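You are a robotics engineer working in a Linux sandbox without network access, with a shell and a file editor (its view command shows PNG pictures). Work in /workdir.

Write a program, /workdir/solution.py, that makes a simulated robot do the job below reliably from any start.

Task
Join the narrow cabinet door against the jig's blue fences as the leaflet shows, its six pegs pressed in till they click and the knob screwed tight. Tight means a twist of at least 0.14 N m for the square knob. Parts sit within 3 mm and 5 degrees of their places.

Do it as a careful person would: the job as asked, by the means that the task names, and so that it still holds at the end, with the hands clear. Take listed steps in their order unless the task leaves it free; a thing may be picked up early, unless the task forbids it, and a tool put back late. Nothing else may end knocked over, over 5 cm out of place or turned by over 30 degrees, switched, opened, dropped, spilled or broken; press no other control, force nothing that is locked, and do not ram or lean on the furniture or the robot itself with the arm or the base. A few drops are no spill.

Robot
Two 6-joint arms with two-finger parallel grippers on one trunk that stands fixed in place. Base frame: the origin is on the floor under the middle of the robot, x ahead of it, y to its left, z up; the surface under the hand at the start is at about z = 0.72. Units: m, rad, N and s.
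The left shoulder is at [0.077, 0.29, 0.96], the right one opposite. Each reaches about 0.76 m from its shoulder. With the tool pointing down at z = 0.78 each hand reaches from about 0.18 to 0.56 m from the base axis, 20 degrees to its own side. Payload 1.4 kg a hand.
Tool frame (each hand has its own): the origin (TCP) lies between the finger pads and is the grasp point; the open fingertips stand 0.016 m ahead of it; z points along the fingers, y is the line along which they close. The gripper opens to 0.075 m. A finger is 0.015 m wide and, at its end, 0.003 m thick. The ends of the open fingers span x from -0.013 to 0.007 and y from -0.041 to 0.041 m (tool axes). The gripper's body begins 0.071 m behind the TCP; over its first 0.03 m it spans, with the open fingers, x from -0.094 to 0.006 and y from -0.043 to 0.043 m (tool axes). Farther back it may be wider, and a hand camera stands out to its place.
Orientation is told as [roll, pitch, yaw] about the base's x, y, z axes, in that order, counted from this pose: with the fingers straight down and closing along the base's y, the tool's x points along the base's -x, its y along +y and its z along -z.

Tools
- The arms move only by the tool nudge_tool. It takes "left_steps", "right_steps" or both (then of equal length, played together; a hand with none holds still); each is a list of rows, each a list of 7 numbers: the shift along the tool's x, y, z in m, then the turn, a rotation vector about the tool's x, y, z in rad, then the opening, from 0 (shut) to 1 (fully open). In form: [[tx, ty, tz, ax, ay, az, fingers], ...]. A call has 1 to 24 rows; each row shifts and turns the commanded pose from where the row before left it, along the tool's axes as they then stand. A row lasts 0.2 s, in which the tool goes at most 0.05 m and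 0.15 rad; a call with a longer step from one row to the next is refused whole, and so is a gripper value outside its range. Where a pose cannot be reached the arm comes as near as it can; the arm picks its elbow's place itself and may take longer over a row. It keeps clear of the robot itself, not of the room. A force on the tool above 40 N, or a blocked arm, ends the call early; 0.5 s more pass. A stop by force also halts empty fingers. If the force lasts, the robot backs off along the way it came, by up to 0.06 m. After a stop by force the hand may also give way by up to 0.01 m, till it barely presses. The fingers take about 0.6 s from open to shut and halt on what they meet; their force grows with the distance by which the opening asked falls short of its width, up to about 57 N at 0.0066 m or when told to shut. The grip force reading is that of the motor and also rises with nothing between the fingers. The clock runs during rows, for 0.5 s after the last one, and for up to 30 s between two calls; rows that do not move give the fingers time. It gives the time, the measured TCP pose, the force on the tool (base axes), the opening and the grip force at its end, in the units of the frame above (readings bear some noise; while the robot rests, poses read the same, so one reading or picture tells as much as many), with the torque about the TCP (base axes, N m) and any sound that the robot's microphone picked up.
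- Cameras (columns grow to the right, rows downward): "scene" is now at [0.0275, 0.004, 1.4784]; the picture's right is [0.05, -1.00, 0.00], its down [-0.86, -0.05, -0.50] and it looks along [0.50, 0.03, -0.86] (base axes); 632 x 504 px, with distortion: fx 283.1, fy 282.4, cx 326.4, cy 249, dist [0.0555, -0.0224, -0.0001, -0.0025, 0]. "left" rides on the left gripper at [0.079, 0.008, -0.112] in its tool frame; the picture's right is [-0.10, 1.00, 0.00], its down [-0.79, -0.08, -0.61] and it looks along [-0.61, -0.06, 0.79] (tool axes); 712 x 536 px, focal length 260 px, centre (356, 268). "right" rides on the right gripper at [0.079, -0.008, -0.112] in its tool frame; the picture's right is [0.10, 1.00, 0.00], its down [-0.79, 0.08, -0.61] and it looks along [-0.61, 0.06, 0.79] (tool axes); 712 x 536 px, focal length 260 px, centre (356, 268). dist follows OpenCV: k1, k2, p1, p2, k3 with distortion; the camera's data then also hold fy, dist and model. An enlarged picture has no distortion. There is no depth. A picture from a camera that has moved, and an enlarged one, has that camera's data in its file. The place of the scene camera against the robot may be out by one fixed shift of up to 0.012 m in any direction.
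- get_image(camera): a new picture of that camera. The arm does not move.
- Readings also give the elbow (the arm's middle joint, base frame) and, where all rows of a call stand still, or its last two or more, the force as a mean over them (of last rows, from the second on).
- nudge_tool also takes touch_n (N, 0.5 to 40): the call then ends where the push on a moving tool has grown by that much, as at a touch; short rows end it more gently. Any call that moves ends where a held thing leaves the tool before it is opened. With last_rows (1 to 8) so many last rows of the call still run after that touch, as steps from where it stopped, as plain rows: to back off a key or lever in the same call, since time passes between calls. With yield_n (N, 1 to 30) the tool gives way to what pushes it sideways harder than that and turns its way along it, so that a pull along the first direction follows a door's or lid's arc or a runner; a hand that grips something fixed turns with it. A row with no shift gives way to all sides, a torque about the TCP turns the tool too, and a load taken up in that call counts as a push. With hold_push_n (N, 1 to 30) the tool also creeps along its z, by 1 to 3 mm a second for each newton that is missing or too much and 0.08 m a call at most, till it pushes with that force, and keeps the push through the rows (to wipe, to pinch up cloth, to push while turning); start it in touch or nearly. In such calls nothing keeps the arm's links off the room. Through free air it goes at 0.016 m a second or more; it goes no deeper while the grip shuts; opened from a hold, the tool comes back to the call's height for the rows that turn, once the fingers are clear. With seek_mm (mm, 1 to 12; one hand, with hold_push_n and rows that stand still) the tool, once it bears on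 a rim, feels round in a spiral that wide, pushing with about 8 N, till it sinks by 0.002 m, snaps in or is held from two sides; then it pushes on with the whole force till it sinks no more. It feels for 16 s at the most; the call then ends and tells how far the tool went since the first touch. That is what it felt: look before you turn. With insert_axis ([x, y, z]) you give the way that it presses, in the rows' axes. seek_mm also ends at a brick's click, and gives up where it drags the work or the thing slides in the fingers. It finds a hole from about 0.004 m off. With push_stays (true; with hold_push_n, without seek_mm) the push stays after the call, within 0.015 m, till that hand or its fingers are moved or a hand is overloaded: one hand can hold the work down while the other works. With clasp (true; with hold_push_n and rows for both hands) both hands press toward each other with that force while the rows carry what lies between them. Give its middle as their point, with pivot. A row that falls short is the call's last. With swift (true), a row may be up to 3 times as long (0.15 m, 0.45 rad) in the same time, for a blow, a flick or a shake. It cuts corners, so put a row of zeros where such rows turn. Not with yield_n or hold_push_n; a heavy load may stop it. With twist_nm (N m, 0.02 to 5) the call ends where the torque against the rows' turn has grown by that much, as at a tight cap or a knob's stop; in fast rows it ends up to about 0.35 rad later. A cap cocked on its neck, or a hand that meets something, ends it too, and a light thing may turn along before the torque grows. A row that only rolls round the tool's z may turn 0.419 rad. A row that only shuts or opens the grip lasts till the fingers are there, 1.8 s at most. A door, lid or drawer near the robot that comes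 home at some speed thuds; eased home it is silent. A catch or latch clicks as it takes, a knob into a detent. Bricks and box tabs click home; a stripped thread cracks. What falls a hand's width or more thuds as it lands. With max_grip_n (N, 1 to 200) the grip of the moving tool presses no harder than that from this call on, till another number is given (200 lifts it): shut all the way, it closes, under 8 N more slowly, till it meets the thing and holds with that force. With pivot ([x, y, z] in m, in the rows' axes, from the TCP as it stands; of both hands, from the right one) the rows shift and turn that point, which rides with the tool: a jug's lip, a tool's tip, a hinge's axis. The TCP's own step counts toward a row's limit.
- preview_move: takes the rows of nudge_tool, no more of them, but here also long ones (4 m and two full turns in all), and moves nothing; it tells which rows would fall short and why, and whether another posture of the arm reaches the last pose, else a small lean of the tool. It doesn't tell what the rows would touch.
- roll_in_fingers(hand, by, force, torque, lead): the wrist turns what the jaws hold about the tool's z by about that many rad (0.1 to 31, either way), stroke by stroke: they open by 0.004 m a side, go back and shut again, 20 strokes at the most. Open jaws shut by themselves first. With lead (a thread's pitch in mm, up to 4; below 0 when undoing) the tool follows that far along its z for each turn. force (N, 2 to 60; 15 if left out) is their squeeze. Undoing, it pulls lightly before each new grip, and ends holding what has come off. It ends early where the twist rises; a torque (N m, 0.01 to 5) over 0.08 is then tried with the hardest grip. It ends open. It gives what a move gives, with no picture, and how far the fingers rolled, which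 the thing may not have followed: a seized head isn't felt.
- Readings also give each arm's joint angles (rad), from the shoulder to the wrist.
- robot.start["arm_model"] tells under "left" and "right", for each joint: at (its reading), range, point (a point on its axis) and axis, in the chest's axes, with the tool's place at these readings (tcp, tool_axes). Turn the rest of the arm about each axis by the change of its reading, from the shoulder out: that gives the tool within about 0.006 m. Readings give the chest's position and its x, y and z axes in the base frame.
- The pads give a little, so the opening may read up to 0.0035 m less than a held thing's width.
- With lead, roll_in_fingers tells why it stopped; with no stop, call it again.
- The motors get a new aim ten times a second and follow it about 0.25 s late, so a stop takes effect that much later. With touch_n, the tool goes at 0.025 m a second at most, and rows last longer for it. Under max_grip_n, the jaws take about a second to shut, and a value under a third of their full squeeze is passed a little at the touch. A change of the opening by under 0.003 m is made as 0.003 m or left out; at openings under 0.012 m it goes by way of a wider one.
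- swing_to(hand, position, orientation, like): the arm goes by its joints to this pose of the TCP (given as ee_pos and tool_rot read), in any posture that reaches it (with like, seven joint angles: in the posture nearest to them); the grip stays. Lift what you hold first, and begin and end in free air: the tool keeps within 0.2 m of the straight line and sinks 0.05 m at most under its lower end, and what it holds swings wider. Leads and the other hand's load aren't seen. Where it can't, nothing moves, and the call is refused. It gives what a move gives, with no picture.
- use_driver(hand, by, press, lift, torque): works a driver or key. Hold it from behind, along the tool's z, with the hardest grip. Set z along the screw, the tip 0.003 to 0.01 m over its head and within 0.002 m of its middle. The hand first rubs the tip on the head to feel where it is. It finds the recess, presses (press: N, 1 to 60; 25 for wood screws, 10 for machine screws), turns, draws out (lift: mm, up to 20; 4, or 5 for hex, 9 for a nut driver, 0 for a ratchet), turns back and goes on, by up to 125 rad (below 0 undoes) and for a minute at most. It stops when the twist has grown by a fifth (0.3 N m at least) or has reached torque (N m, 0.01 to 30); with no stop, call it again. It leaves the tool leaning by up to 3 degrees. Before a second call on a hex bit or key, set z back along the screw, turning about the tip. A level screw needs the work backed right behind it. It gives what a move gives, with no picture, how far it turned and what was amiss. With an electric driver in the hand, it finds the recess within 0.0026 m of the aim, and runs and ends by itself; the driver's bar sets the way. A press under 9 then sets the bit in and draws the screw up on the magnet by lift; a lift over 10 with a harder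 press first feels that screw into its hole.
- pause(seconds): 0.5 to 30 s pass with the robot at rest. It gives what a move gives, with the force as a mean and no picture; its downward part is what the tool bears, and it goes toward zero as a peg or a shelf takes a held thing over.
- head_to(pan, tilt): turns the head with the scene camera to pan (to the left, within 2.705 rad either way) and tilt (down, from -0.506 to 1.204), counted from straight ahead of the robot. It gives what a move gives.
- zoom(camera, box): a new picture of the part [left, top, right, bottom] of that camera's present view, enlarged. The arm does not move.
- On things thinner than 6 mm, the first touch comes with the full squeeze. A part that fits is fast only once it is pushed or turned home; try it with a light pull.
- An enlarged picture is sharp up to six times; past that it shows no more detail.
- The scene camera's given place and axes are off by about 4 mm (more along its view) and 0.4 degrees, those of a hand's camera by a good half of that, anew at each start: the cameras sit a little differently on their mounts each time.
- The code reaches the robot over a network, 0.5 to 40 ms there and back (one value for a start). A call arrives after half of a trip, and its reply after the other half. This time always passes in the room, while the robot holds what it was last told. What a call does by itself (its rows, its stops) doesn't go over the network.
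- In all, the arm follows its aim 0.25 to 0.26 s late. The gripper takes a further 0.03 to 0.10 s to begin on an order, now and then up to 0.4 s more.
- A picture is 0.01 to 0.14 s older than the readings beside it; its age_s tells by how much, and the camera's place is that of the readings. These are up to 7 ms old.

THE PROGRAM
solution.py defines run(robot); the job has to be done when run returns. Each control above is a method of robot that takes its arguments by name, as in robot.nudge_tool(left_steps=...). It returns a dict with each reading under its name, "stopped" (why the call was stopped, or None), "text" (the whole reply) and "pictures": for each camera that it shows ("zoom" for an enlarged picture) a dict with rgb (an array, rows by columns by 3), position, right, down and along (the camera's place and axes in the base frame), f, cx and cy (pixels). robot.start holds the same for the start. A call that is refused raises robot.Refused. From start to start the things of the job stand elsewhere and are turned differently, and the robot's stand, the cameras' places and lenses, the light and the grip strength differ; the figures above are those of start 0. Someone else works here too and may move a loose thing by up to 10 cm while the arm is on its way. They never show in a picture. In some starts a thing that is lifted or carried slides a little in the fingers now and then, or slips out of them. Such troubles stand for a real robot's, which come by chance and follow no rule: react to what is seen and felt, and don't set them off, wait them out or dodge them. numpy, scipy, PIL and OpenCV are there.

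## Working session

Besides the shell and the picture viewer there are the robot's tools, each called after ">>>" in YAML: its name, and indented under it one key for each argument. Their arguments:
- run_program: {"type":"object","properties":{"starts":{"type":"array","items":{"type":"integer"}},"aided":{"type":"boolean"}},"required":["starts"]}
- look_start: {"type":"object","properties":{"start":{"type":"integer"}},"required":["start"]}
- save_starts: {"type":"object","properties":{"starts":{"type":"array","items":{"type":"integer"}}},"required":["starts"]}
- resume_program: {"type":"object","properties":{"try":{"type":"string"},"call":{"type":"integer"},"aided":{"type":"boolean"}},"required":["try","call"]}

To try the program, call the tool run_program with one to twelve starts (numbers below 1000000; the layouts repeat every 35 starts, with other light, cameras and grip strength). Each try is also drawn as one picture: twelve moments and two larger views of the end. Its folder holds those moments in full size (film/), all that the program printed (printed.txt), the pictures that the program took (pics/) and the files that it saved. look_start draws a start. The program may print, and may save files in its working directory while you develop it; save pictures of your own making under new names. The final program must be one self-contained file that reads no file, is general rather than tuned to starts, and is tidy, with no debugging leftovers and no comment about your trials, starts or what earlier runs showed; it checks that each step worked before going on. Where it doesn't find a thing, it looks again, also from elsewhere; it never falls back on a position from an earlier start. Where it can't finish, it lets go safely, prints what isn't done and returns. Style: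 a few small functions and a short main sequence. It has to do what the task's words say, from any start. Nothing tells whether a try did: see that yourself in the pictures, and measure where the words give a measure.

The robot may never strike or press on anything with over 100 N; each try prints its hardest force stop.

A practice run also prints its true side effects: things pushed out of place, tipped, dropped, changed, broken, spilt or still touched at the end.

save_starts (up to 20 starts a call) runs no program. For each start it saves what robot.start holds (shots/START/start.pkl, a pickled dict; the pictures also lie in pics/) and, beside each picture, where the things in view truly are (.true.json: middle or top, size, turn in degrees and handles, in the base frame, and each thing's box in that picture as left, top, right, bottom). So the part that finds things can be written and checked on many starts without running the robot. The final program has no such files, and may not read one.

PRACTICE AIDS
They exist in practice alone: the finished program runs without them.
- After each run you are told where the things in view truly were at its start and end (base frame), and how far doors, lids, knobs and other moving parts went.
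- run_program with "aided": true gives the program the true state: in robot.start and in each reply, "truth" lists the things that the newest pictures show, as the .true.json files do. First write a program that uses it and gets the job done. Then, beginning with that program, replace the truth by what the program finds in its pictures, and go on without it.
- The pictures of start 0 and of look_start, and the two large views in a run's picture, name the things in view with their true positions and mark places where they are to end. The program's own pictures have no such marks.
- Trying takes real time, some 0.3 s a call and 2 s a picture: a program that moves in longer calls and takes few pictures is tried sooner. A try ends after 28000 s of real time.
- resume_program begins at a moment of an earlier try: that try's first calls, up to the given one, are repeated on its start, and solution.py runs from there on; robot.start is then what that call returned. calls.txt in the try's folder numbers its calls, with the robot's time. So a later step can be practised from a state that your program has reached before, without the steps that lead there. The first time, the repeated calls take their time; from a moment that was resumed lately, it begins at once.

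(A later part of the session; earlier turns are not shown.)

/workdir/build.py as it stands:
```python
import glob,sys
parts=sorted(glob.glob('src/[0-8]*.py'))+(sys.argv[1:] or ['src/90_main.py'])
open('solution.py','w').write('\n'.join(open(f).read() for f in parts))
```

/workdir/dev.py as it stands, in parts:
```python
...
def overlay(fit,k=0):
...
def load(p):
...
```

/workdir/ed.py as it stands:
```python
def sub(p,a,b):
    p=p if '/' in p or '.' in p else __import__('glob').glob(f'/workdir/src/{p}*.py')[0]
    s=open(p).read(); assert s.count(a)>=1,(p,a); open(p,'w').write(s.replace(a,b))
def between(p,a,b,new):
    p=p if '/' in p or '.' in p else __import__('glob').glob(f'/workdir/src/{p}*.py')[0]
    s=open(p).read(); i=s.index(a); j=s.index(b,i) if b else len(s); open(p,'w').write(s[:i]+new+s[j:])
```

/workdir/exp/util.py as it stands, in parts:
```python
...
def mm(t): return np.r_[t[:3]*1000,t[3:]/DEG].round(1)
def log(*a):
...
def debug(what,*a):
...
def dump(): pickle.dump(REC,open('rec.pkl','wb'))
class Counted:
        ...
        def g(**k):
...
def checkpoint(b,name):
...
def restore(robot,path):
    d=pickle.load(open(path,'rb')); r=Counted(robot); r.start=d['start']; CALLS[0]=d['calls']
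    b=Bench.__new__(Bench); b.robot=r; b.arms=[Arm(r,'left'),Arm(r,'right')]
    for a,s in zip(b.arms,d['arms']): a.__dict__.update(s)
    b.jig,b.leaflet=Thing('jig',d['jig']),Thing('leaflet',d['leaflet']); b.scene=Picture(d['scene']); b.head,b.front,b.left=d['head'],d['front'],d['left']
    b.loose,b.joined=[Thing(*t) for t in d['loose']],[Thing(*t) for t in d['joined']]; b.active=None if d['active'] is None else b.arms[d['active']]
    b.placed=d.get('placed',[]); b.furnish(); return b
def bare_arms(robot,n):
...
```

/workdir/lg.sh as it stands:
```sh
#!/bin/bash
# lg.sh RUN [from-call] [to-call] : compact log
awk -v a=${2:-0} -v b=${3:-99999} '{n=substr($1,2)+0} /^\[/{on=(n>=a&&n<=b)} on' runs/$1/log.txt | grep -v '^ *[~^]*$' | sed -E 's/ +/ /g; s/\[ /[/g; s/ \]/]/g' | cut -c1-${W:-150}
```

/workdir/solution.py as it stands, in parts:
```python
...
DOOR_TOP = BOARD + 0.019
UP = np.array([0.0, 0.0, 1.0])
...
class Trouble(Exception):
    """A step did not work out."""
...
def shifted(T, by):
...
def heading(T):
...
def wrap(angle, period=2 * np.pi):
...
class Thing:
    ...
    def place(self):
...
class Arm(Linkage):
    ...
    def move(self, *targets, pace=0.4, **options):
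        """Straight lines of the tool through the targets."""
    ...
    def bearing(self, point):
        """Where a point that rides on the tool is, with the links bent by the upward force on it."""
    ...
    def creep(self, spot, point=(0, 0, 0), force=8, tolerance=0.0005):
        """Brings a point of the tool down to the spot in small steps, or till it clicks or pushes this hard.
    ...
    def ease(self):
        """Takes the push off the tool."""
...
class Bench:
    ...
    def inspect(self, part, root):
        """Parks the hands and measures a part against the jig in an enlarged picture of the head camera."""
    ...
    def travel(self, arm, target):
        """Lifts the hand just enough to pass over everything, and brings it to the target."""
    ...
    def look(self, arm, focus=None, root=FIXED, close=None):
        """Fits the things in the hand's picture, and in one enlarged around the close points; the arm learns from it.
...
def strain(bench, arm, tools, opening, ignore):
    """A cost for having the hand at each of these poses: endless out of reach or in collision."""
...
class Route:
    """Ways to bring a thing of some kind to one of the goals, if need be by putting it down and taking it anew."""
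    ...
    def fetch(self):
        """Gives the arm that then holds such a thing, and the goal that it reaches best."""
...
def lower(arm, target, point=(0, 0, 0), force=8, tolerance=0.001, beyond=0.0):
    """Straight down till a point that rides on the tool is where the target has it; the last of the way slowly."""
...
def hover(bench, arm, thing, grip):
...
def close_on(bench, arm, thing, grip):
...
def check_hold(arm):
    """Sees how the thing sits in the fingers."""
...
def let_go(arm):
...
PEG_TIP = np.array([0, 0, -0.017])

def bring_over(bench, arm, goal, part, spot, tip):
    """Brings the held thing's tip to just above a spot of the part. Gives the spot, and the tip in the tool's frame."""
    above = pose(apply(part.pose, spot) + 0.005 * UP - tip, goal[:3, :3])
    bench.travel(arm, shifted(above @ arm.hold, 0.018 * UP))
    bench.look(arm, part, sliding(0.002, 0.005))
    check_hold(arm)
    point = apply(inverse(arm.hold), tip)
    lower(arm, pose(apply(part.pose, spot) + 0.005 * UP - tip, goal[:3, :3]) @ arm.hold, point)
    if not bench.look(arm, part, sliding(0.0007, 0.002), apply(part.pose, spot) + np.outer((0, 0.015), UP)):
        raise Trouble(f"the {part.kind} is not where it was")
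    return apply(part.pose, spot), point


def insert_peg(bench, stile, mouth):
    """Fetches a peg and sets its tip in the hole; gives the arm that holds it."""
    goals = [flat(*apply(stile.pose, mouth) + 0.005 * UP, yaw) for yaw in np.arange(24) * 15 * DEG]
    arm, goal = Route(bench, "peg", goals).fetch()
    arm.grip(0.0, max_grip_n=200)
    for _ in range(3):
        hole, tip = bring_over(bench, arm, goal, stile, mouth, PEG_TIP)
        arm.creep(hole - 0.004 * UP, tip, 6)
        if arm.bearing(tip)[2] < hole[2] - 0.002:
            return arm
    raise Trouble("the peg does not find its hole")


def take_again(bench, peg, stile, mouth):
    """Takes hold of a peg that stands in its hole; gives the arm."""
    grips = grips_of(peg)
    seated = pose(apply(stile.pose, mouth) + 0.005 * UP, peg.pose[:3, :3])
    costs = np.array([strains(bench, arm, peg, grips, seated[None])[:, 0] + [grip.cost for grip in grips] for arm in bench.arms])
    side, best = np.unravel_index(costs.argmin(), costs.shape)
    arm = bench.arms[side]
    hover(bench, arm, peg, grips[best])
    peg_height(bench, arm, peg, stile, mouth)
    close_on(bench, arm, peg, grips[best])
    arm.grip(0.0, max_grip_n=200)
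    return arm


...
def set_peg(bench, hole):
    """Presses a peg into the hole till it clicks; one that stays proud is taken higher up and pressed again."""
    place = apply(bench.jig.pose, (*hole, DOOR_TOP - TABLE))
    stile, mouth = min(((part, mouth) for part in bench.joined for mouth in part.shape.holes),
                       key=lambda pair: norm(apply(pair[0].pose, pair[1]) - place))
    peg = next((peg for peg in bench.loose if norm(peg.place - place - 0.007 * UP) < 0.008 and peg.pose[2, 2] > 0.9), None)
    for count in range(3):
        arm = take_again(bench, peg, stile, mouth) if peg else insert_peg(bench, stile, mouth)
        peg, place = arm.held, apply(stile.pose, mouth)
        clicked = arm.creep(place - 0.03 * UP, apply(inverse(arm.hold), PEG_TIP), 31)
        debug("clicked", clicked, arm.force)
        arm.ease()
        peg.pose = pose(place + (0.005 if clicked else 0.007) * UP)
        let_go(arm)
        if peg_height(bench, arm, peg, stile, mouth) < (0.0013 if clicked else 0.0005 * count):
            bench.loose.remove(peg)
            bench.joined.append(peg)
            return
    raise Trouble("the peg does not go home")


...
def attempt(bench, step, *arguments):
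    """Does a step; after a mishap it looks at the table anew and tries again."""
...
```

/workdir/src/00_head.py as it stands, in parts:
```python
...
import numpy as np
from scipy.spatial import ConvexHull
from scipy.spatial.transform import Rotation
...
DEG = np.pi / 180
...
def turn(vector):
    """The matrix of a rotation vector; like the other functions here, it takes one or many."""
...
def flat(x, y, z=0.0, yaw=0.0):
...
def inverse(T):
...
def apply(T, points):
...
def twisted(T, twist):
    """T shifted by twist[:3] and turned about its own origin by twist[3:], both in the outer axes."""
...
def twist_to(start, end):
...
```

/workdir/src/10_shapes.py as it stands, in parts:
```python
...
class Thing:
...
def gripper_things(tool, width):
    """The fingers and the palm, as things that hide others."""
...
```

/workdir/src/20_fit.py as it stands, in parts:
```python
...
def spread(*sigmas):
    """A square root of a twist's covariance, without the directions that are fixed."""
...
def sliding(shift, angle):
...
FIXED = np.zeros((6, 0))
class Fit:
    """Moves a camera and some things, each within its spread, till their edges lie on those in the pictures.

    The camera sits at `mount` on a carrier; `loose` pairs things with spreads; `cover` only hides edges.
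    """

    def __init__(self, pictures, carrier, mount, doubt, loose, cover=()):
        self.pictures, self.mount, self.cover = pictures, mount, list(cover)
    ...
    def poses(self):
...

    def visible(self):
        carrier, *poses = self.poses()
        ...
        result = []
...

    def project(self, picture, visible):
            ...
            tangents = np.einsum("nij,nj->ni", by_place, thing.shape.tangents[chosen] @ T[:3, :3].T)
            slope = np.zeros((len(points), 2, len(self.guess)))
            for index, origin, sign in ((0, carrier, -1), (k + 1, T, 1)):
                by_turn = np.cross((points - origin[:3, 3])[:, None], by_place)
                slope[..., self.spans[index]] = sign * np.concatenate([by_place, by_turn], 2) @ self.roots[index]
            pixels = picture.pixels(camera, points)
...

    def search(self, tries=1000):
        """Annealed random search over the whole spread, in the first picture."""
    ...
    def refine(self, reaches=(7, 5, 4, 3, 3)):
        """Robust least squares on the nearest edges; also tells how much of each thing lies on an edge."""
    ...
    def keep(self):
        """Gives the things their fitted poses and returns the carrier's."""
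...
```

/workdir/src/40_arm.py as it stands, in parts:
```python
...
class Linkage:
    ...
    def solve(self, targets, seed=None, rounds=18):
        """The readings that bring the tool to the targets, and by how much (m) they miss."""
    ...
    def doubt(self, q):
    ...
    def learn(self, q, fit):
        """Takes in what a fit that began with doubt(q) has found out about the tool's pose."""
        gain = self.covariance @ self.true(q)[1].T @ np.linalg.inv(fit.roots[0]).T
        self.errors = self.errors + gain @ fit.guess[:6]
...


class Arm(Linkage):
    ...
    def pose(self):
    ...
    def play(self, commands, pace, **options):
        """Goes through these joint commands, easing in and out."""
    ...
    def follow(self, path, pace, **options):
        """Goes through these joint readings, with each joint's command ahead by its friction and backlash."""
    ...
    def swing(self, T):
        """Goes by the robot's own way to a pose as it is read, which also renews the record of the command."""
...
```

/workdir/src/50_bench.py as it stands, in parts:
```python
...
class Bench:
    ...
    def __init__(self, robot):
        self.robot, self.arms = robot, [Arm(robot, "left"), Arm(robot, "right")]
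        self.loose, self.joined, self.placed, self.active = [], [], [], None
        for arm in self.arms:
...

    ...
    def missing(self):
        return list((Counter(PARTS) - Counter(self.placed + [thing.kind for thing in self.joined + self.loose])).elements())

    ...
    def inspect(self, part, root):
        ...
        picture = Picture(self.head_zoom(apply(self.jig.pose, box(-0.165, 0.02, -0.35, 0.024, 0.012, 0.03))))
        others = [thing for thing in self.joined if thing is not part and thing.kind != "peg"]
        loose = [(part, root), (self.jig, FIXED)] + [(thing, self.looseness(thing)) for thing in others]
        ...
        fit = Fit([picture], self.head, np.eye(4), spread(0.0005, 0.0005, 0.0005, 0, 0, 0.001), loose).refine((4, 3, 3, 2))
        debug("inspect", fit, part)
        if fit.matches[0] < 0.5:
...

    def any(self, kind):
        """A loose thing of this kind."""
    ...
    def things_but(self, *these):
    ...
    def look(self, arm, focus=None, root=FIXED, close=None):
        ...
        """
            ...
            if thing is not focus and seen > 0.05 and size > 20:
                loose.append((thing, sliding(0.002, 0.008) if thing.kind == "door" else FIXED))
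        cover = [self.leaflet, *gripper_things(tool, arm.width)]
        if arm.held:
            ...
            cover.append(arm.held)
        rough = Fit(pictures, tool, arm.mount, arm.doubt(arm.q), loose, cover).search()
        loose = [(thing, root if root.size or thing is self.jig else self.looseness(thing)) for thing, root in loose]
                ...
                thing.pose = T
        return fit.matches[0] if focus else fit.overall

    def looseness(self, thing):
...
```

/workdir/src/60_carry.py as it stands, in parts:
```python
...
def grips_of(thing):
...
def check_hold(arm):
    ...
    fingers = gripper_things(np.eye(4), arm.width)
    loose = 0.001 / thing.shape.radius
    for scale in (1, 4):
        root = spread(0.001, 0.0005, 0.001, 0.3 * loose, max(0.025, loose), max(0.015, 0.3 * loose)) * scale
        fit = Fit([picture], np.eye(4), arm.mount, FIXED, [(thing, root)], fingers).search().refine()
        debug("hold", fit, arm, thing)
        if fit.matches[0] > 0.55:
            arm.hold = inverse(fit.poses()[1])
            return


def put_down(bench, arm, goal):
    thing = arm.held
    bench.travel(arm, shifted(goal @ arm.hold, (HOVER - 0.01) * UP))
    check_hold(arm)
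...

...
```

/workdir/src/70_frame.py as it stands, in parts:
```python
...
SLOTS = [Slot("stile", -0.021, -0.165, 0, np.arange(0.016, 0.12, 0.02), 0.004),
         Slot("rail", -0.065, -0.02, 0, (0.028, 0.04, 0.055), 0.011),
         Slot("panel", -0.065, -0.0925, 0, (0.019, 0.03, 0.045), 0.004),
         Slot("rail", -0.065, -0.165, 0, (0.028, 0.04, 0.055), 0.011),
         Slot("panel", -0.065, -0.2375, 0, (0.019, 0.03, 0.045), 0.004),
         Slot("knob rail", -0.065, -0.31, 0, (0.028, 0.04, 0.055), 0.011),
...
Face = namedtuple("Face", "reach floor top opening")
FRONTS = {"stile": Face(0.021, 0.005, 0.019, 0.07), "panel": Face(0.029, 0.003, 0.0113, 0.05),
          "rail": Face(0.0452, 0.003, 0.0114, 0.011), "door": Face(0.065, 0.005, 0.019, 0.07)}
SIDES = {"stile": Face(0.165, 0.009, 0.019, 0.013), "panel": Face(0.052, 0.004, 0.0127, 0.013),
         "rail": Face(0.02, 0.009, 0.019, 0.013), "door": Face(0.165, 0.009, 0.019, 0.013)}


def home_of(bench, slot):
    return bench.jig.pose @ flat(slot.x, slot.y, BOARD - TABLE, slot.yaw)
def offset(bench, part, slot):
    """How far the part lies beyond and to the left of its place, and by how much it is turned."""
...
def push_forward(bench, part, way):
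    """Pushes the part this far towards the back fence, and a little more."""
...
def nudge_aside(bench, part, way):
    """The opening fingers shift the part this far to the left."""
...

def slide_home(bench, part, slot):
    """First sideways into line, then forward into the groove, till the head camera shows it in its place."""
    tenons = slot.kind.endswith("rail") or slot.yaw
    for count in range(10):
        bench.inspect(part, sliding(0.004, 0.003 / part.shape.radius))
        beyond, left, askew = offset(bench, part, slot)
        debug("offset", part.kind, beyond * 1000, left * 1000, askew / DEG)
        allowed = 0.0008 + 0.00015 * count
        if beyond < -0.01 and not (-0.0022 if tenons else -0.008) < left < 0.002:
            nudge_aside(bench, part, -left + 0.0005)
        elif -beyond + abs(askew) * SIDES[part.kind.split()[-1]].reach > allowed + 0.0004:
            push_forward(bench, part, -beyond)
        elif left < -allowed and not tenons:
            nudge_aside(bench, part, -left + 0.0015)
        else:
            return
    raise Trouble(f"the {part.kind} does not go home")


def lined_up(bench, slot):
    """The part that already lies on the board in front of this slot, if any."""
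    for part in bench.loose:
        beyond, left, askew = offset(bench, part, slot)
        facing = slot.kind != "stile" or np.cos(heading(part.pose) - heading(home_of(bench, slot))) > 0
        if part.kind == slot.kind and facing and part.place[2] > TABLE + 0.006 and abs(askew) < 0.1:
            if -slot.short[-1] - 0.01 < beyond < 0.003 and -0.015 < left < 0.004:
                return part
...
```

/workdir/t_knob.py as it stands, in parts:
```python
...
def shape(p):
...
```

```bash
cd /workdir; cat > t_hold.py <<'EOF'
exec(open('dev.py').read())
cp=pickle.load(open('runs/036_start20/cp_pegs.pkl','rb')); mount=cp['arms'][0]['mount']
ims=[]
for n in ('1129','1133'):
    pic=load(f'runs/038_start20/pics/{n}_zoom')
    k=Thing('knob',flat(0,0,0)); g=[g for g in grips_of(k) if g.cost<10 and abs(-g.hold[2,0]-np.sin(50*DEG))<0.01][0]
    best=[]
    for a in range(-40,41,10):
      for rep in range(2):
        T0=inverse(g.hold); c=apply(T0,(0,0,0.021)); T=pose(c,turn((0,a*DEG,0)))@pose(-c)@T0
        t=Thing('knob',T); t0=time.time()
        f=Fit([pic],np.eye(4),mount,FIXED,[(t,spread(.003,.001,.003,.03,.1,.03))],gripper_things(np.eye(4),0.0295)).search().refine()
        P=f.poses()[1]; best.append((f.matches[0],f)); print(n,a,round(f.matches[0],2),(apply(P,(0,0,.021))-c)*1000,twist_to(T0,P)[3:]/DEG,round(time.time()-t0,2))
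    ims.append(overlay(max(best,key=lambda b:b[0])[1]))
cv2.imwrite('/tmp/m.png',np.hstack(ims)[...,::-1])
EOF
python t_hold.py
```

```text
1129 -40 0.55 [-7.61  0.63 -3.03] [  0.24 -23.12  -1.33] 0.12
1129 -40 0.48 [-8.99  0.48  0.  ] [  0.33 -24.1   -0.38] 0.04
1129 -30 0.58 [-5.97  0.46  4.43] [ 0.81 -5.63 -0.88] 0.04
1129 -30 0.57 [-3.82  0.28 -0.24] [ 0.04 -7.21 -0.32] 0.05
1129 -20 0.91 [-3.77 -0.06  0.1 ] [ 1.46 -2.64  0.09] 0.05
1129 -20 0.93 [-3.84 -0.    0.22] [ 1.48 -2.68  0.  ] 0.06
1129 -10 0.92 [-3.61 -0.09 -0.22] [ 1.28 -2.43  0.16] 0.05
1129 -10 0.93 [-3.64 -0.07 -0.16] [ 1.29 -2.51  0.03] 0.06
1129 0 0.93 [-3.2 -0.  -1.1] [ 1.02 -1.74 -0.11] 0.05
1129 0 0.93 [-3.59 -0.06 -0.25] [ 1.28 -2.43  0.12] 0.05
1129 10 0.92 [-3.54 -0.05 -0.35] [ 1.15 -2.39  0.03] 0.04
1129 10 0.91 [-3.51 -0.08 -0.4 ] [ 1.23 -2.36  0.17] 0.04
1129 20 0.7 [-0.4   0.35  0.42] [-0.34 10.75 -0.52] 0.06
1129 20 0.68 [-0.61 -0.13  0.88] [ 1.44 10.79  0.15] 0.06
1129 30 0.48 [-2.3   0.58 -2.34] [-0.4  28.76 -1.  ] 0.07
1129 30 0.53 [-1.77  0.59 -4.23] [-0.68 26.54 -1.23] 0.06
1129 40 0.56 [-1.48  0.58 -4.69] [-0.83 26.58 -1.17] 0.05
1129 40 0.55 [-1.4   0.57 -4.74] [-0.8  26.71 -1.04] 0.05
1133 -40 0.58 [-7.48  0.73 -4.28] [ -1.55 -28.15  -1.15] 0.11
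1133 -40 0.61 [-6.23  0.61 -7.13] [  1.73 -30.44  -0.28] 0.04
1133 -30 0.58 [-7.03  0.22 -5.05] [  0.85 -28.22  -0.47] 0.05
1133 -30 0.46 [-7.04  0.44 -3.59] [ -0.39 -22.28  -0.78] 0.05
1133 -20 0.62 [-4.93  0.32  2.48] [ 2.19 -4.77  0.71] 0.05
1133 -20 0.65 [-4.72  0.2   2.12] [ 0.95 -4.57 -0.58] 0.05
1133 -10 0.95 [-3.58 -0.05 -0.31] [ 1.77 -2.6   0.45] 0.05
1133 -10 0.95 [-3.57 -0.05 -0.32] [ 1.77 -2.6   0.45] 0.05
1133 0 0.95 [-3.53 -0.05 -0.39] [ 1.79 -2.56  0.5 ] 0.05
1133 0 0.95 [-3.53 -0.05 -0.4 ] [ 1.78 -2.56  0.49] 0.05
1133 10 0.69 [-5.31 -0.31  4.06] [-0.33  0.58 -0.87] 0.04
1133 10 0.68 [-4.79 -0.26  2.7 ] [ 0.42 -0.47 -0.21] 0.04
1133 20 0.64 [ 2.04  0.07 -0.62] [-0.6  16.6  -0.42] 0.05
1133 20 0.66 [0.38 0.01 2.6 ] [ 0.68 17.48  0.05] 0.05
1133 30 0.51 [ 4.26  0.19 -0.89] [-0.58 23.5  -0.44] 0.05
1133 30 0.59 [ 3.31 -0.1   0.33] [ 0.26 23.22 -0.47] 0.05
1133 40 0.48 [0.71 0.3  4.64] [ 0.64 47.71 -0.06] 0.05
1133 40 0.49 [0.78 0.31 4.46] [ 0.6  47.41  0.  ] 0.06
```

```bash
cd /workdir; cat > /tmp/p2.py <<'EOF'
exec(open('ed.py').read())
between('20','''    The camera sits at `mount` on a carrier;''','''    def visible(self):''','''    The camera sits at `mount` on a carrier; `loose` pairs things with spreads; `cover` only hides edges.  The
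    things of the `group` may besides move as one, within the spread `play`.
    """

    def __init__(self, pictures, carrier, mount, doubt, loose, cover=(), group=(), play=FIXED):
        self.pictures, self.mount, self.cover, self.group = pictures, mount, list(cover), list(group)
        self.things = [thing for thing, _ in loose]
        self.starts = [carrier] + [thing.pose for thing in self.things]
        roots = block_diag(doubt, play, *[root for _, root in loose])
        doubt, self.play, *roots = roots.reshape(len(loose) + 2, 6, -1)
        self.roots = [doubt] + [root + self.shared(thing) for root, thing in zip(roots, self.things)]
        self.guess = np.zeros(doubt.shape[1])
        self.information = np.eye(doubt.shape[1])
        self.matches, self.overall = [0.0] * len(self.things), 0.0

    def shared(self, thing):
        """The spread that the thing has from its group."""
        if thing not in self.group:
            return 0.0
        lever = thing.place - np.mean([member.place for member in self.group], 0)
        return np.vstack([self.play[:3] + np.cross(self.play[3:].T, lever).T, self.play[3:]])

    def poses(self):
        return [twisted(T, root @ self.guess) for T, root in zip(self.starts, self.roots)]

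    def move_group(self):
        for thing, T in [(thing, twisted(thing.pose, self.shared(thing) @ self.guess)) for thing in self.group]:
            thing.pose = T

''')
sub('20','''            slope = np.zeros((len(points), 2, len(self.guess)))
''','''            slope = 0
''')
sub('20','''slope[..., self.spans[index]] = sign * np''','''slope = slope + sign * np''')
sub('00','from scipy.spatial import ConvexHull','from scipy.linalg import block_diag\nfrom scipy.spatial import ConvexHull')
sub('40','np.linalg.inv(fit.roots[0]).T','np.linalg.inv(fit.roots[0][:, :6]).T')
sub('50','''                loose.append((thing, sliding(0.002, 0.008) if thing.kind == "door" else FIXED))
''','''                loose.append((thing, FIXED))
''')
between('50','''        rough = Fit(pictures, tool''','''        return fit.matches[0] if focus''','''        rough = Fit(pictures, tool, arm.mount, arm.doubt(arm.q), loose, cover, self.joined, self.play).search()
        loose = [(thing, root if thing in (focus, self.jig) else self.looseness(thing)) for thing, root in loose]
        fit = Fit(pictures, tool, arm.mount, arm.doubt(arm.q), loose, cover, self.joined, self.play)
        fit.guess[:len(rough.guess)] = rough.guess
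        fit.refine()
        debug("look", fit, arm, focus)
        if fit.overall < 0.45:
            return 0.0
        arm.learn(arm.q, fit)
        fit.move_group()
        if focus and fit.matches[0] > 0.45:
            focus.pose = fit.poses()[1]
''')
between('50','''        others = [thing for thing in self.joined if thing is not part''','''        debug("inspect"''','''        loose = [(part, root)] + [(thing, FIXED) for thing in self.joined if thing is not part and self.play.size]
        fit = Fit([picture], self.head, np.eye(4), spread(0.0005, 0.0005, 0, 0, 0, 0), loose,
                  self.things_but(*dict(loose)), self.joined, 2 * self.play).search()
        fit.keep()
        loose = [(part, root), (self.jig, FIXED)] + [(thing, self.looseness(thing)) for thing in self.joined if thing is not part]
        fit = Fit([picture], self.head, np.eye(4), spread(0.0005, 0.0005, 0.0005, 0, 0, 0.001), loose,
                  group=self.joined, play=self.play).refine((4, 3, 3, 2))
''')
sub('50','self.loose, self.joined, self.placed, self.active = [], [], [], None','self.loose, self.joined, self.active, self.play = [], [], None, FIXED')
sub('50','Counter(self.placed + [thing.kind for thing in self.joined + self.loose]))','Counter(thing.kind for thing in self.joined + self.loose))')
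sub('70',''', "door": Face(0.065, 0.005, 0.019, 0.07)}''','}')
sub('70',''', "door": Face(0.165, 0.009, 0.019, 0.013)}''','}')
between('60','''    loose = 0.001 / thing.shape.radius''','''

def put_down''','''    loose = 0.001 / thing.shape.radius
    root = spread(0.001, 0.0005, 0.001, 0.3 * loose, max(0.025, loose), max(0.015, 0.3 * loose))
    fits = [Fit([picture], np.eye(4), arm.mount, FIXED, [(thing, root * scale)], fingers).search().refine()
            for scale in (1, 2, 2, 3, 3, 4, 6)]
    fit = max(fits, key=lambda fit: fit.matches[0] - 0.015 * fits.index(fit))
    debug("hold", fit, arm, thing)
    if fit.matches[0] > 0.55:
        arm.hold = inverse(fit.poses()[1])
''')
sub('exp/util.py',"b.placed=d.get('placed',[]);","b.play=DOOR_PLAY if len(b.joined)>=7 else FIXED;")
EOF
python /tmp/p2.py; grep -n "spans\|fit.starts\|\.roots" src/* exp/util.py
```

```text
src/20_fit.py:79:        self.roots = [doubt] + [root + self.shared(thing) for root, thing in zip(roots, self.things)]
src/20_fit.py:92:        return [twisted(T, root @ self.guess) for T, root in zip(self.starts, self.roots)]
src/20_fit.py:126:                slope = slope + sign * np.concatenate([by_place, by_turn], 2) @ self.roots[index]
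src/40_arm.py:111:        gain = self.covariance @ self.true(q)[1].T @ np.linalg.inv(fit.roots[0][:, :6]).T
exp/util.py:18:        log(f'o{n} look',arm.side,f'{fit.overall:.2f}','arm',mm(twist_to(fit.starts[0],P[0])),*([focus.kind,f'{fit.matches[0]:.2f}',mm(twist_to(fit.starts[1],P[1]))[[0,1,5]]] if focus else []))
exp/util.py:20:        fit,part=a; n=save('inspect',overlay(fit)); log(f'o{n} inspect',part.kind,f'{fit.matches[0]:.2f} {fit.overall:.2f}',mm(twist_to(fit.starts[0],fit.poses()[0]))[:3])
exp/util.py:24:        fit,arm,thing=a; n=save('hold',overlay(fit)); log(f'o{n} hold',thing.kind,f'{fit.matches[0]:.2f} w{arm.width*1000:.1f}',mm(twist_to(fit.starts[1],fit.poses()[1])))
```

```bash
cd /workdir; cat > /tmp/p3.py <<'EOF'
exec(open('ed.py').read())
sub('70','''def home_of(bench, slot):''','''DOOR_PLAY = sliding(0.002, 0.008)


def home_of(bench, slot):''')
sub('70','''opening", 0)''' if False else '''0.013)}


DOOR_PLAY''','''0.013)}
DOOR_PLAY''')
between('70','''def slide_home''','''def lined_up''','''def slide_home(bench, part, slot):
    """First sideways into line, then forward into the groove, till the head camera shows it in its place."""
    guided = (slot.kind.endswith("rail") or slot.yaw) and not bench.play.size
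    for count in range(10):
        bench.inspect(part, sliding(0.004, 0.003 / part.shape.radius))
        beyond, left, askew = offset(bench, part, slot)
        debug("offset", part.kind, beyond * 1000, left * 1000, askew / DEG)
        allowed = 0.0008 + 0.00015 * count
        if beyond < -0.01 and not (-0.0022 if guided else -0.008) < left < 0.002:
            nudge_aside(bench, part, -left + 0.0005)
        elif -beyond + abs(askew) * SIDES[part.kind.split()[-1]].reach > allowed + 0.0004:
            push_forward(bench, part, -beyond)
        elif left < -allowed and not guided:
            nudge_aside(bench, part, -left + 0.0015)
        else:
            return
    raise Trouble(f"the {part.kind} does not go home")


def square_up(bench):
    """Brings the closed frame back against the fences by its front stile."""
    bench.play = DOOR_PLAY
    slide_home(bench, bench.joined[len(SLOTS) - 1], SLOTS[-1])


''')
between('80','def bring_over','def take_again','''def bring_over(bench, arm, goal, part, spot, tip):
    """Brings the held thing's tip to just above a spot of the part. Gives the spot, and the tip in the tool's frame."""
    above = pose(apply(part.pose, spot) + 0.005 * UP - tip, goal[:3, :3])
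    bench.travel(arm, shifted(above @ arm.hold, 0.018 * UP))
    bench.look(arm, part, sliding(0.001, 0.003))
    check_hold(arm)
    point = apply(inverse(arm.hold), tip)
    lower(arm, pose(apply(part.pose, spot) + 0.005 * UP - tip, goal[:3, :3]) @ arm.hold, point)
    if not bench.look(arm, part, sliding(0.0007, 0.002), apply(part.pose, spot) + np.outer((0, 0.015), UP)):
        raise Trouble(f"the {part.kind} is not where it was")
    return apply(part.pose, spot), point


def fit_in(bench, kind, part, spot, tip, depth, force):
    """Fetches a thing and lets its tip down past the spot; where it bears on the rim, it tries again close by."""
    arm, goal = Route(bench, kind, [flat(*apply(part.pose, spot) - tip, k * 15 * DEG) for k in range(24)]).fetch()
    for aside in (0, 0, 0.001, -0.001, 0.002, -0.002):
        rim, point = bring_over(bench, arm, goal, part, spot, tip)
        arm.creep(rim - depth * UP + aside * np.cross(UP, arm.pose[:3, 1]), point, force)
        debug("depth", kind, (rim - arm.bearing(point)) * 1000, arm.force)
        if rim[2] - arm.bearing(point)[2] > min(depth / 2, 0.0035):
            return arm
        arm.ease()
    raise Trouble(f"the {kind} does not go into its place")


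''')
sub('80','''    close_on(bench, arm, peg, grips[best])
    arm.grip(0.0, max_grip_n=200)
''','''    close_on(bench, arm, peg, grips[best])
''')
sub('80','''else insert_peg(bench, stile, mouth)
''','''else fit_in(bench, "peg", stile, mouth, PEG_TIP, 0.004, 6)
        arm.grip(0.0, max_grip_n=200)
''')
EOF
python /tmp/p3.py; sed -n 8,18p src/70_frame.py
cat > src/85_knob.py <<'EOF'

# ---------------------------------------------------------------- the knob

STUD_FOOT, STUD_TOP = np.array([0, 0, 0.019]), np.array([0, 0, 0.031])
STEP = 15 * DEG


def about(place, angle):
    """A clockwise turn about the upright through this place."""
    return flat(*place, -angle) @ pose(-place)


def sweep(bench, arm, knob, tool):
    """Through how many steps the hand can turn the knob from this pose on, and at what strain."""
    costs = strain(bench, arm, np.array([about(knob.place, k * STEP) @ tool for k in range(13)]), 0.055, [knob])
    count = int(np.argmax(np.r_[costs, np.inf] > 7)) - 1
    return count, costs[:count + 1].mean() if count > 0 else np.inf


def best_stroke(bench, knob):
    """The arm, grip and number of steps of the longest easy turn."""
    grips = [grip._replace(opening=0.055) for grip in grips_of(knob) if grip.cost < 10 and grip.hold[2, 0] <= 1e-6]
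    options = [(arm, grip, *sweep(bench, arm, knob, knob.pose @ grip.hold)) for arm in bench.arms for grip in grips]
    return max(options, key=lambda o: min(o[2], 7) + 0.2 * o[2] - 0.3 * o[3] + 3 * o[1].hold[2, 0] + (o[0] is bench.active))[:3]


def knob_height(bench, arm, knob, rail):
    """How far the knob's foot stands off the door."""
    knob.pose = flat(*rail.place[:2], knob.place[2], heading(knob.pose))
    if bench.look(arm, knob, spread(0.002, 0.002, 0.002, 0.01, 0.01, 0.1), apply(knob.pose, knob.shape.points)) < 0.45:
        raise Trouble("the knob is not on its stud")
    return knob.place[2] - DOOR_TOP


def set_knob(bench, rail):
    """Fetches the knob and lets it down over the stud."""
    arm = fit_in(bench, "knob", rail, STUD_TOP, np.zeros(3), 0.012, 4)
    knob = arm.held
    knob.pose = flat(*apply(rail.pose, STUD_FOOT) + 0.0045 * UP, heading(arm.pose @ inverse(arm.hold)))
    arm.ease()
    let_go(arm)
    return arm, knob
EOF
cat > exp/e12.py <<'EOF'
def stroke(bench,arm,knob,rail,steps):
    start=arm.pose; c=knob.place
    back=(home_of(bench,SLOTS[5])[:3,3]-rail.place)*(1,1,0)
    ok=arm.move(*[shifted(about(c,k*STEP)@start,back*k/steps) for k in range(1,steps+1)],pace=0.4,twist_nm=0.12)
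    a=-wrap(heading(arm.pose)-heading(start))
    r=arm.stopped or arm.reply
    log('  turn',round(a/DEG),'back',back*1000,'off',mm(twist_to(about(c,a)@start,arm.pose)),r[arm.side+'_ft_force'],r[arm.side+'_moment'],'w',arm.width,r['stopped'])
    knob.pose=about(c,a)@knob.pose
    return ok
def run(robot):
    try:
        b=restore(robot,'/workdir/runs/036_start20/cp_pegs.pkl')
        attempt(b,square_up); rail=b.joined[5]
        arm,knob=set_knob(b,rail); log('height',knob_height(b,arm,knob,rail)*1000)
        for k in range(32):
            arm,grip,n=best_stroke(b,knob); log('stroke',arm.side,n,np.arcsin(-grip.hold[2,0])/DEG)
            hover(b,arm,knob,grip); h=knob_height(b,arm,knob,rail); log('height',h*1000,'rail',np.array(offset(b,rail,SLOTS[5]))*1000,'knob',(knob.place-rail.place)[:2]*1000,heading(knob.pose)/DEG)
            close_on(b,arm,knob,grip); ok=stroke(b,arm,knob,rail,n)
            let_go(arm)
            if not ok: break
        log('height',knob_height(b,arm,knob,rail)*1000,heading(knob.pose)/DEG)
        attempt(b,square_up)
        checkpoint(b,'knob')
    except Exception as e:
        log(traceback.format_exc()); print('FAILED',repr(e))
    dump()
EOF
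python build.py exp/util.py exp/e12.py; python - <<'EOF'
import solution as s, pickle, time, numpy as np, json
from PIL import Image
class R:
    def zoom(self,**k):
        d=json.load(open('runs/038_start20/pics/1112_zoom.json')); d['rgb']=np.array(Image.open('runs/038_start20/pics/1112_zoom.png').convert('RGB')); return {'pictures':{'zoom':d},'text':''}
r=R(); r.start=None; r.Refused=Exception
b=s.restore(r,'/workdir/runs/036_start20/cp_pegs.pkl'); s.debug=lambda *a:0
t=time.time(); b.inspect(b.joined[6],s.sliding(0.004,0.02)); print(time.time()-t)
for p,sl in zip(b.joined,s.SLOTS): print(p.kind,np.array(s.offset(b,p,sl))*1000,p.match)
EOF
```

```text
         Slot("rail", -0.065, -0.165, 0, (0.028, 0.04, 0.055), 0.011),
         Slot("panel", -0.065, -0.2375, 0, (0.019, 0.03, 0.045), 0.004),
         Slot("knob rail", -0.065, -0.31, 0, (0.028, 0.04, 0.055), 0.011),
         Slot("stile", -0.109, -0.165, np.pi, (0.028, 0.04), 0.004)]
Face = namedtuple("Face", "reach floor top opening")
FRONTS = {"stile": Face(0.021, 0.005, 0.019, 0.07), "panel": Face(0.029, 0.003, 0.0113, 0.05),
          "rail": Face(0.0452, 0.003, 0.0114, 0.011)}
SIDES = {"stile": Face(0.165, 0.009, 0.019, 0.013), "panel": Face(0.052, 0.004, 0.0127, 0.013),
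         "rail": Face(0.02, 0.009, 0.019, 0.013)}
DOOR_PLAY = sliding(0.002, 0.008)

0.2878561019897461
stile [-5.65 -2.29 13.58] 0.928
rail [-6.84 -2.92 11.92] 0.9493670886075949
panel [-5.99 -2.87 13.94] 0.7803030303030303
rail [-4.53 -2.61  8.13] 0.9487179487179487
panel [-4.06 -2.68 13.71] 0.6959459459459459
knob rail [-2.41 -2.21 13.52] 0.7637795275590551
stile [-5.51 -2.55 16.08] 0.9173228346456693
```

>>> resume_program:
  try: "036_start20"
  call: 1046

```text
start 20: the program ran to its end; ended at 2143 s after 604 calls; force stops 0; side effects: none; picture: runs/039_start20/film.png
truly, at the start (base frame, m): door stile middle [0.412, 0.113, 0.729], turned -91.0 degrees; door stile middle [0.339, 0.1, 0.729], turned 94.0 degrees; door rail middle [0.525, 0.454, 0.729], turned -93.0 degrees; door rail middle [0.659, 0.377, 0.729], turned 144.0 degrees; knob rail middle [0.407, 0.398, 0.735], turned -125.0 degrees; raised panel middle [0.566, -0.322, 0.729], turned 42.0 degrees; raised panel middle [0.428, -0.269, 0.729], turned -43.0 degrees; walnut peg middle [0.452, -0.114, 0.727], turned -171.0 degrees; walnut peg middle [0.513, -0.181, 0.727], turned 109.0 degrees; walnut peg middle [0.55, -0.226, 0.737], turned -90.0 degrees; walnut peg middle [0.655, -0.116, 0.727], turned -154.0 degrees; walnut peg middle [0.6, -0.18, 0.737], turned -90.0 degrees; walnut peg middle [0.692, -0.203, 0.727], turned 99.0 degrees; square knob middle [0.646, 0.479, 0.732], turned -8.0 degrees; peg holder middle [0.575, -0.18, 0.729], turned -90.0 degrees
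truly, at the end (base frame, m): door stile middle [0.604, 0.11, 0.741], turned -90.0 degrees; door stile middle [0.516, 0.11, 0.741], turned 90.0 degrees; door rail middle [0.56, 0.11, 0.741], turned -90.0 degrees; door rail middle [0.56, 0.255, 0.741], turned 90.0 degrees; knob rail middle [0.559, -0.035, 0.747], turned -90.0 degrees; raised panel middle [0.559, 0.038, 0.741], turned 90.0 degrees; raised panel middle [0.559, 0.182, 0.741], turned -90.0 degrees; walnut peg middle [0.595, 0.11, 0.75], turned -119.0 degrees; walnut peg middle [0.525, 0.11, 0.751], turned 153.0 degrees; walnut peg middle [0.594, -0.035, 0.75], turned -75.0 degrees; walnut peg middle [0.595, 0.255, 0.75], turned 178.0 degrees; walnut peg middle [0.524, -0.035, 0.755], turned -75.0 degrees; walnut peg middle [0.525, 0.255, 0.75], turned -172.0 degrees; square knob middle [0.559, -0.035, 0.764], turned -103.0 degrees
truly, parts that move: right hall chest top drawer slides from 0 (shut) to 250 (open) mm: 0 at the start, 0 to 0 on the way, 0 at the end
```

```bash
cd /workdir; ./lg.sh $(ls runs | tail -1) | grep -v " press \| look \| shift \|stroke\|grasp" | cut -c1-150 | awk 'NR<22 || NR%8<2 || NR>58' | head -70
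```

```text
[1047] o1 inspect stile 0.92 0.83 [-0.1 -0. 0.1]
[1047] offset stile -5.507 -2.560 0.926
[1054] beside left 22 [-5.83 0.51 -0.19]
[1056] pushed [-3. 1.5 0.2 0.5 1.2 0.4] [-5.2 0.3 5.1]
[1060] o3 inspect stile 0.90 0.81 [-0. -0. 0.1]
[1060] offset stile -2.746 -2.028 0.077
[1071] beside left 22 [-4.23 -0.72 -0.06]
[1073] pushed [-1.3 0.8 0.5 0. 0.7 0.3] [-4.8 0. 4.]
[1077] o5 inspect stile 0.91 0.84 [-0.1 -0.1 0.1]
[1077] offset stile -1.233 -1.578 -0.346
[1086] beside left 22 [-4.31 0.23 -0.38]
[1088] pushed [-1.2 -0.3 0.5 0.3 0.6 0.2] [-6.3 0. 5.]
[1092] o7 inspect stile 0.93 0.85 [-0.1 -0.1 0.1]
[1092] offset stile -1.069 -1.641 -0.288
[1100] beside left 22 [-4.85 0.25 -0.46]
[1102] pushed [-1.3 -1. -0. 0.1 0.3 0.1] [-4.7 -0.2 3.5]
[1106] o9 inspect stile 0.92 0.84 [-0.1 -0.1 0.1]
[1106] offset stile -1.042 -1.650 -0.274
[1112] beside left 22 [-5.47 -0.1 -0.95]
[1114] pushed [-1.1 0.2 0.2 0.4 0.6 0.2] [-5.2 2.1 6.6]
[1118] o11 inspect stile 0.91 0.85 [-0.1 -0.1 0.1]
[1125] nudge stile right 3.148 4.961
[1131] o14 inspect stile 0.92 0.85 [-0.1 -0.1 0.1]
[1187] height 4.180 rail [-0.95 -1.8 0.25] knob [0.53 1.04] -119.199
[1194] turn 104 back [0.95 1.8 0.] off [0.5 1.5 -0.3 -0.3 0.5 -0.7] [-1.8, -3.3, -0.3] [-0.02, 0.0, 0.01] w 0.029 None
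[1249] height 2.706 rail [-0.71 -1.11 -3.38] knob [0.86 1.57] -131.406
[1261] turn 89 back [0.72 1.1 0.] off [-0.4 0.6 0.3 -0.3 0.1 -0.4] [-1.9, -2.1, 0.6] [-0.03, 0.02, 0.04] w 0.029 None
[1319] height 1.741 rail [-0.99 -0.98 -4.31] knob [0.61 1.49] -129.950
[1330] turn 90 back [0.99 0.98 0.] off [-0.9 1.2 0.5 -0.1 0.3 -0.2] [-2.1, -3.1, 0.4] [0.01, 0.03, 0.06] w 0.029 None
[1381] height 1.316 rail [-1.26 -0.74 -5.76] knob [0.68 1.07] -126.019
[1391] turn 90 back [1.26 0.74 0.] off [-0.7 2.2 0.4 -0.4 -0. -0.2] [-1.6, -2.9, 0.5] [0.01, 0.02, 0.05] w 0.029 None
[1406] turn 90 back [1.18 0.38 0.] off [-0.5 1.9 -0.6 -0.5 0. -0.3] [-2.6, -3.1, -0.1] [0.01, -0.01, 0.05] w 0.029 None
[1411] height 0.860 rail [-1. -0.44 -4.65] knob [0.47 1.25] 55.326
[1419] turn 89 back [1. 0.43 0.] off [-1.7 1.4 0.2 -0.5 0. -0.3] [-2.1, -2.3, -0.5] [0.05, 0.0, 0.04] w 0.029 None
[1424] height 0.472 rail [-1.6 -0.41 -6.43] knob [0.4 1.48] -34.961
[1436] turn 90 back [1.6 0.4 0.] off [-0.5 0.6 0.3 -0.5 -0.3 -0.2] [-1.9, -3.0, 0.8] [0.02, 0.02, 0.03] w 0.029 None
[1441] height 0.642 rail [-1.51 -0.06 -5.27] knob [0.33 1.24] -124.779
[1451] turn 90 back [1.51 0.05 0.] off [-1. 1.5 -0.4 -0.4 -0.2 -0.2] [1.5, 0.1, 0.3] [0.05, 0.09, 0.03] w 0.029 None
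[1456] height 0.474 rail [-1.61 -0.04 -5.83] knob [0.18 0.77] 145.862
[1469] turn 89 back [1.61 0.04 0.] off [-0.8 1.6 0. -0.5 0.1 -0.3] [-2.2, -3.0, 1.4] [0.03, -0.03, 0.05] w 0.029 None
[1474] height 0.217 rail [-2.01 -0.08 -6.68] knob [0.26 0.97] 55.925
[1483] turn 89 back [2.01 0.08 0.] off [-1. 1.7 -0.3 -0.8 0.2 -0.4] [-2.9, -2.4, 0.7] [-0.01, -0.08, 0.06] w 0.029 None
[1488] height -0.016 rail [-1.58 0.11 -4.87] knob [0.6 0.93] -33.672
[1502] turn 89 back [1.58 -0.11 0.] off [-0.8 1. 0.1 -0.4 -0.2 -0.1] [2.5, 1.4, 4.6] [0.01, 0.17, 0.04] w 0.029 None
[1507] height -0.105 rail [-1.69 -0.04 -6.21] knob [0.37 0.71] -122.098
[1516] turn 89 back [1.69 0.03 0.] off [-2.1 0.9 -0.2 -0.6 0.1 -0.3] [-2.1, -2.4, 0.8] [0.02, 0.02, 0.02] w 0.029 None
[1521] height -0.170 rail [-2.44 -0.08 -8.81] knob [-0.12 0.6] 149.292
[1536] turn 89 back [2.44 0.08 0.] off [-1.9 0.6 -1.7 -0.6 0.2 -0.3] [1.5, -0.1, 0.4] [0.02, 0.03, 0.03] w 0.029 None
[1541] height 0.082 rail [-4.02 -0.97 -10.41] knob [0.4 0.71] 61.044
[1550] turn 105 back [4.02 0.97 0.] off [2. 4.4 -0.2 -0.2 -0.5 0.3] [2.7, 2.2, 4.5] [0.11, 0.19, 0.04] w 0.029 None
[1555] height -0.748 rail [-1.4 -0.3 -4.03] knob [0.55 1.14] -43.495
[1569] > stopped in row 21 (right hand): the torque grew by the amount asked; the commanded pose is now the measured one
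[1570] turn 58 back [1.4 0.29 0.] off [-0.7 1.4 0.9 -0.9 -0.2 -0.8] [0.5, -0.1, 4.9] [0.09, 0.2, 0.01] w 0.029 stopped in row 21 (right hand): the tor
[1574] height -0.531 -101.081
[1577] o46 inspect stile 0.95 0.83 [-0.1 -0.1 0.1]
[1577] offset stile -1.687 -0.169 -0.322
[1584] beside left 22 [-5.06 0.75 -0.2]
[1586] pushed [-1.2 1.1 0.2 0.1 1.3 0.4] [-5.6 0. 5.1]
[1590] o48 inspect stile 0.94 0.83 [-0.1 -0.1 0.2]
[1590] offset stile -1.047 -0.269 -0.283
[1597] beside left 22 [-5.5 0.5 0.57]
[1599] pushed [-1.2 0.1 0.5 -0.2 0.7 0.4] [-5.3 -1.2 5.5]
[1603] o50 inspect stile 0.94 0.83 [-0.1 -0.1 0.2]
[1603] offset stile -1.044 -0.268 -0.279
[1612] beside left 22 [-5.6 0.26 -0.58]
[1614] pushed [-1. 0.2 0.9 0.2 0.9 0.2] [-3.6 -0.4 2.9]
[1618] o52 inspect stile 0.94 0.83 [-0.1 -0.1 0.2]
[1618] offset stile -1.040 -0.286 -0.282
[1625] beside left 22 [-5.57 -0.12 0.33]
[1627] pushed [-1. 0.6 0.1 -0.3 0.8 0.1] [-5.7 -0.4 5.]
```

```bash
cd /workdir; ./lg.sh 039_start20 | tail -3 | cut -c1-100; tail -1 runs/039_start20/calls.txt; grep -c stroke runs/039_start20/log.txt
cat > exp/e13.py <<'EOF'
def run(robot):
    try:
        b=restore(robot,'/workdir/runs/039_start20/cp_knob.pkl'); rail=b.joined[5]; knob=b.any('knob')
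        def ang():
            knob_height(b,arm,knob,rail); log('knob angle',wrap(heading(knob.pose)-heading(rail.pose),np.pi/2)/DEG,'z',(knob.place[2]-DOOR_TOP)*1000,'rail',np.array(offset(b,rail,SLOTS[5]))*1000)
        for twist in (0.12,0.2,0.3,0.5,0.8):
            arm,grip,n=best_stroke(b,knob); log('stroke',arm.side,n,np.arcsin(-grip.hold[2,0])/DEG,'twist',twist)
            hover(b,arm,knob,grip); ang()
            close_on(b,arm,knob,grip); arm.grip(0.0,max_grip_n=200)
            start=arm.pose; c=knob.place
            for k in range(1,40):
                ok=arm.move(about(c,k*0.03)@start,pace=0.08,twist_nm=twist) if twist<0.15 else arm.follow(arm.solve(np.array([about(c,k*0.03)@start]),arm.q)[0],0.08) if 0 else arm.play(arm.solve(np.array([about(c,k*0.03)@start]),arm.q)[0],0.08)
                r=arm.stopped or arm.reply; a=-wrap(heading(arm.pose)-heading(start))
                log('  turn',k,round(a/DEG,1),'off',mm(twist_to(about(c,a)@start,arm.pose))[:3],r[arm.side+'_ft_force'],r[arm.side+'_moment'],'w',arm.width,'lead',arm.lead*1000)
                if not ok or r[arm.side+'_moment'][2]>twist: break
            knob.pose=about(c,a)@knob.pose
            arm.swing(arm.read); let_go(arm); ang()
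    except Exception as e:
        log(traceback.format_exc()); print('FAILED',repr(e))
    dump()
EOF
python build.py exp/util.py exp/e13.py
```

```text
[1649] o56 inspect stile 0.94 0.83 [-0.1 -0.1 0.2]
[1649] offset stile -0.956 -0.344 -0.253
[1650] CHECKPOINT knob
1650 2143.4 s get_image
24
```

>>> resume_program:
  try: "039_start20"
  call: 1650

```text
start 20: the program ran to its end; ended at 2271 s after 108 calls; force stops 0; side effects: none; picture: runs/040_start20/film.png
truly, at the start (base frame, m): door stile middle [0.412, 0.113, 0.729], turned -91.0 degrees; door stile middle [0.339, 0.1, 0.729], turned 94.0 degrees; door rail middle [0.525, 0.454, 0.729], turned -93.0 degrees; door rail middle [0.659, 0.377, 0.729], turned 144.0 degrees; knob rail middle [0.407, 0.398, 0.735], turned -125.0 degrees; raised panel middle [0.566, -0.322, 0.729], turned 42.0 degrees; raised panel middle [0.428, -0.269, 0.729], turned -43.0 degrees; walnut peg middle [0.452, -0.114, 0.727], turned -171.0 degrees; walnut peg middle [0.513, -0.181, 0.727], turned 109.0 degrees; walnut peg middle [0.55, -0.226, 0.737], turned -90.0 degrees; walnut peg middle [0.655, -0.116, 0.727], turned -154.0 degrees; walnut peg middle [0.6, -0.18, 0.737], turned -90.0 degrees; walnut peg middle [0.692, -0.203, 0.727], turned 99.0 degrees; square knob middle [0.646, 0.479, 0.732], turned -8.0 degrees; peg holder middle [0.575, -0.18, 0.729], turned -90.0 degrees
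truly, at the end (base frame, m): door stile middle [0.598, 0.104, 0.741], turned -92.0 degrees; door stile middle [0.509, 0.11, 0.741], turned 88.0 degrees; door rail middle [0.554, 0.107, 0.741], turned -93.0 degrees; door rail middle [0.559, 0.252, 0.741], turned 87.0 degrees; knob rail middle [0.548, -0.038, 0.747], turned -94.0 degrees; raised panel middle [0.552, 0.035, 0.741], turned 87.0 degrees; raised panel middle [0.557, 0.179, 0.741], turned -92.0 degrees; walnut peg middle [0.589, 0.105, 0.75], turned -121.0 degrees; walnut peg middle [0.518, 0.109, 0.751], turned 151.0 degrees; walnut peg middle [0.584, -0.04, 0.75], turned -77.0 degrees; walnut peg middle [0.513, -0.036, 0.756], turned -78.0 degrees; walnut peg middle [0.524, 0.254, 0.75], turned -174.0 degrees; square knob middle [0.548, -0.038, 0.764], turned -123.0 degrees; peg holder middle [0.577, -0.18, 0.729], turned -89.0 degrees; leaflet middle [0.825, 0.054, 0.853], turned -83.0 degrees
truly, parts that move: right hall chest top drawer slides from 0 (shut) to 250 (open) mm: 0 at the start, 0 to 0 on the way, 0 at the end
```

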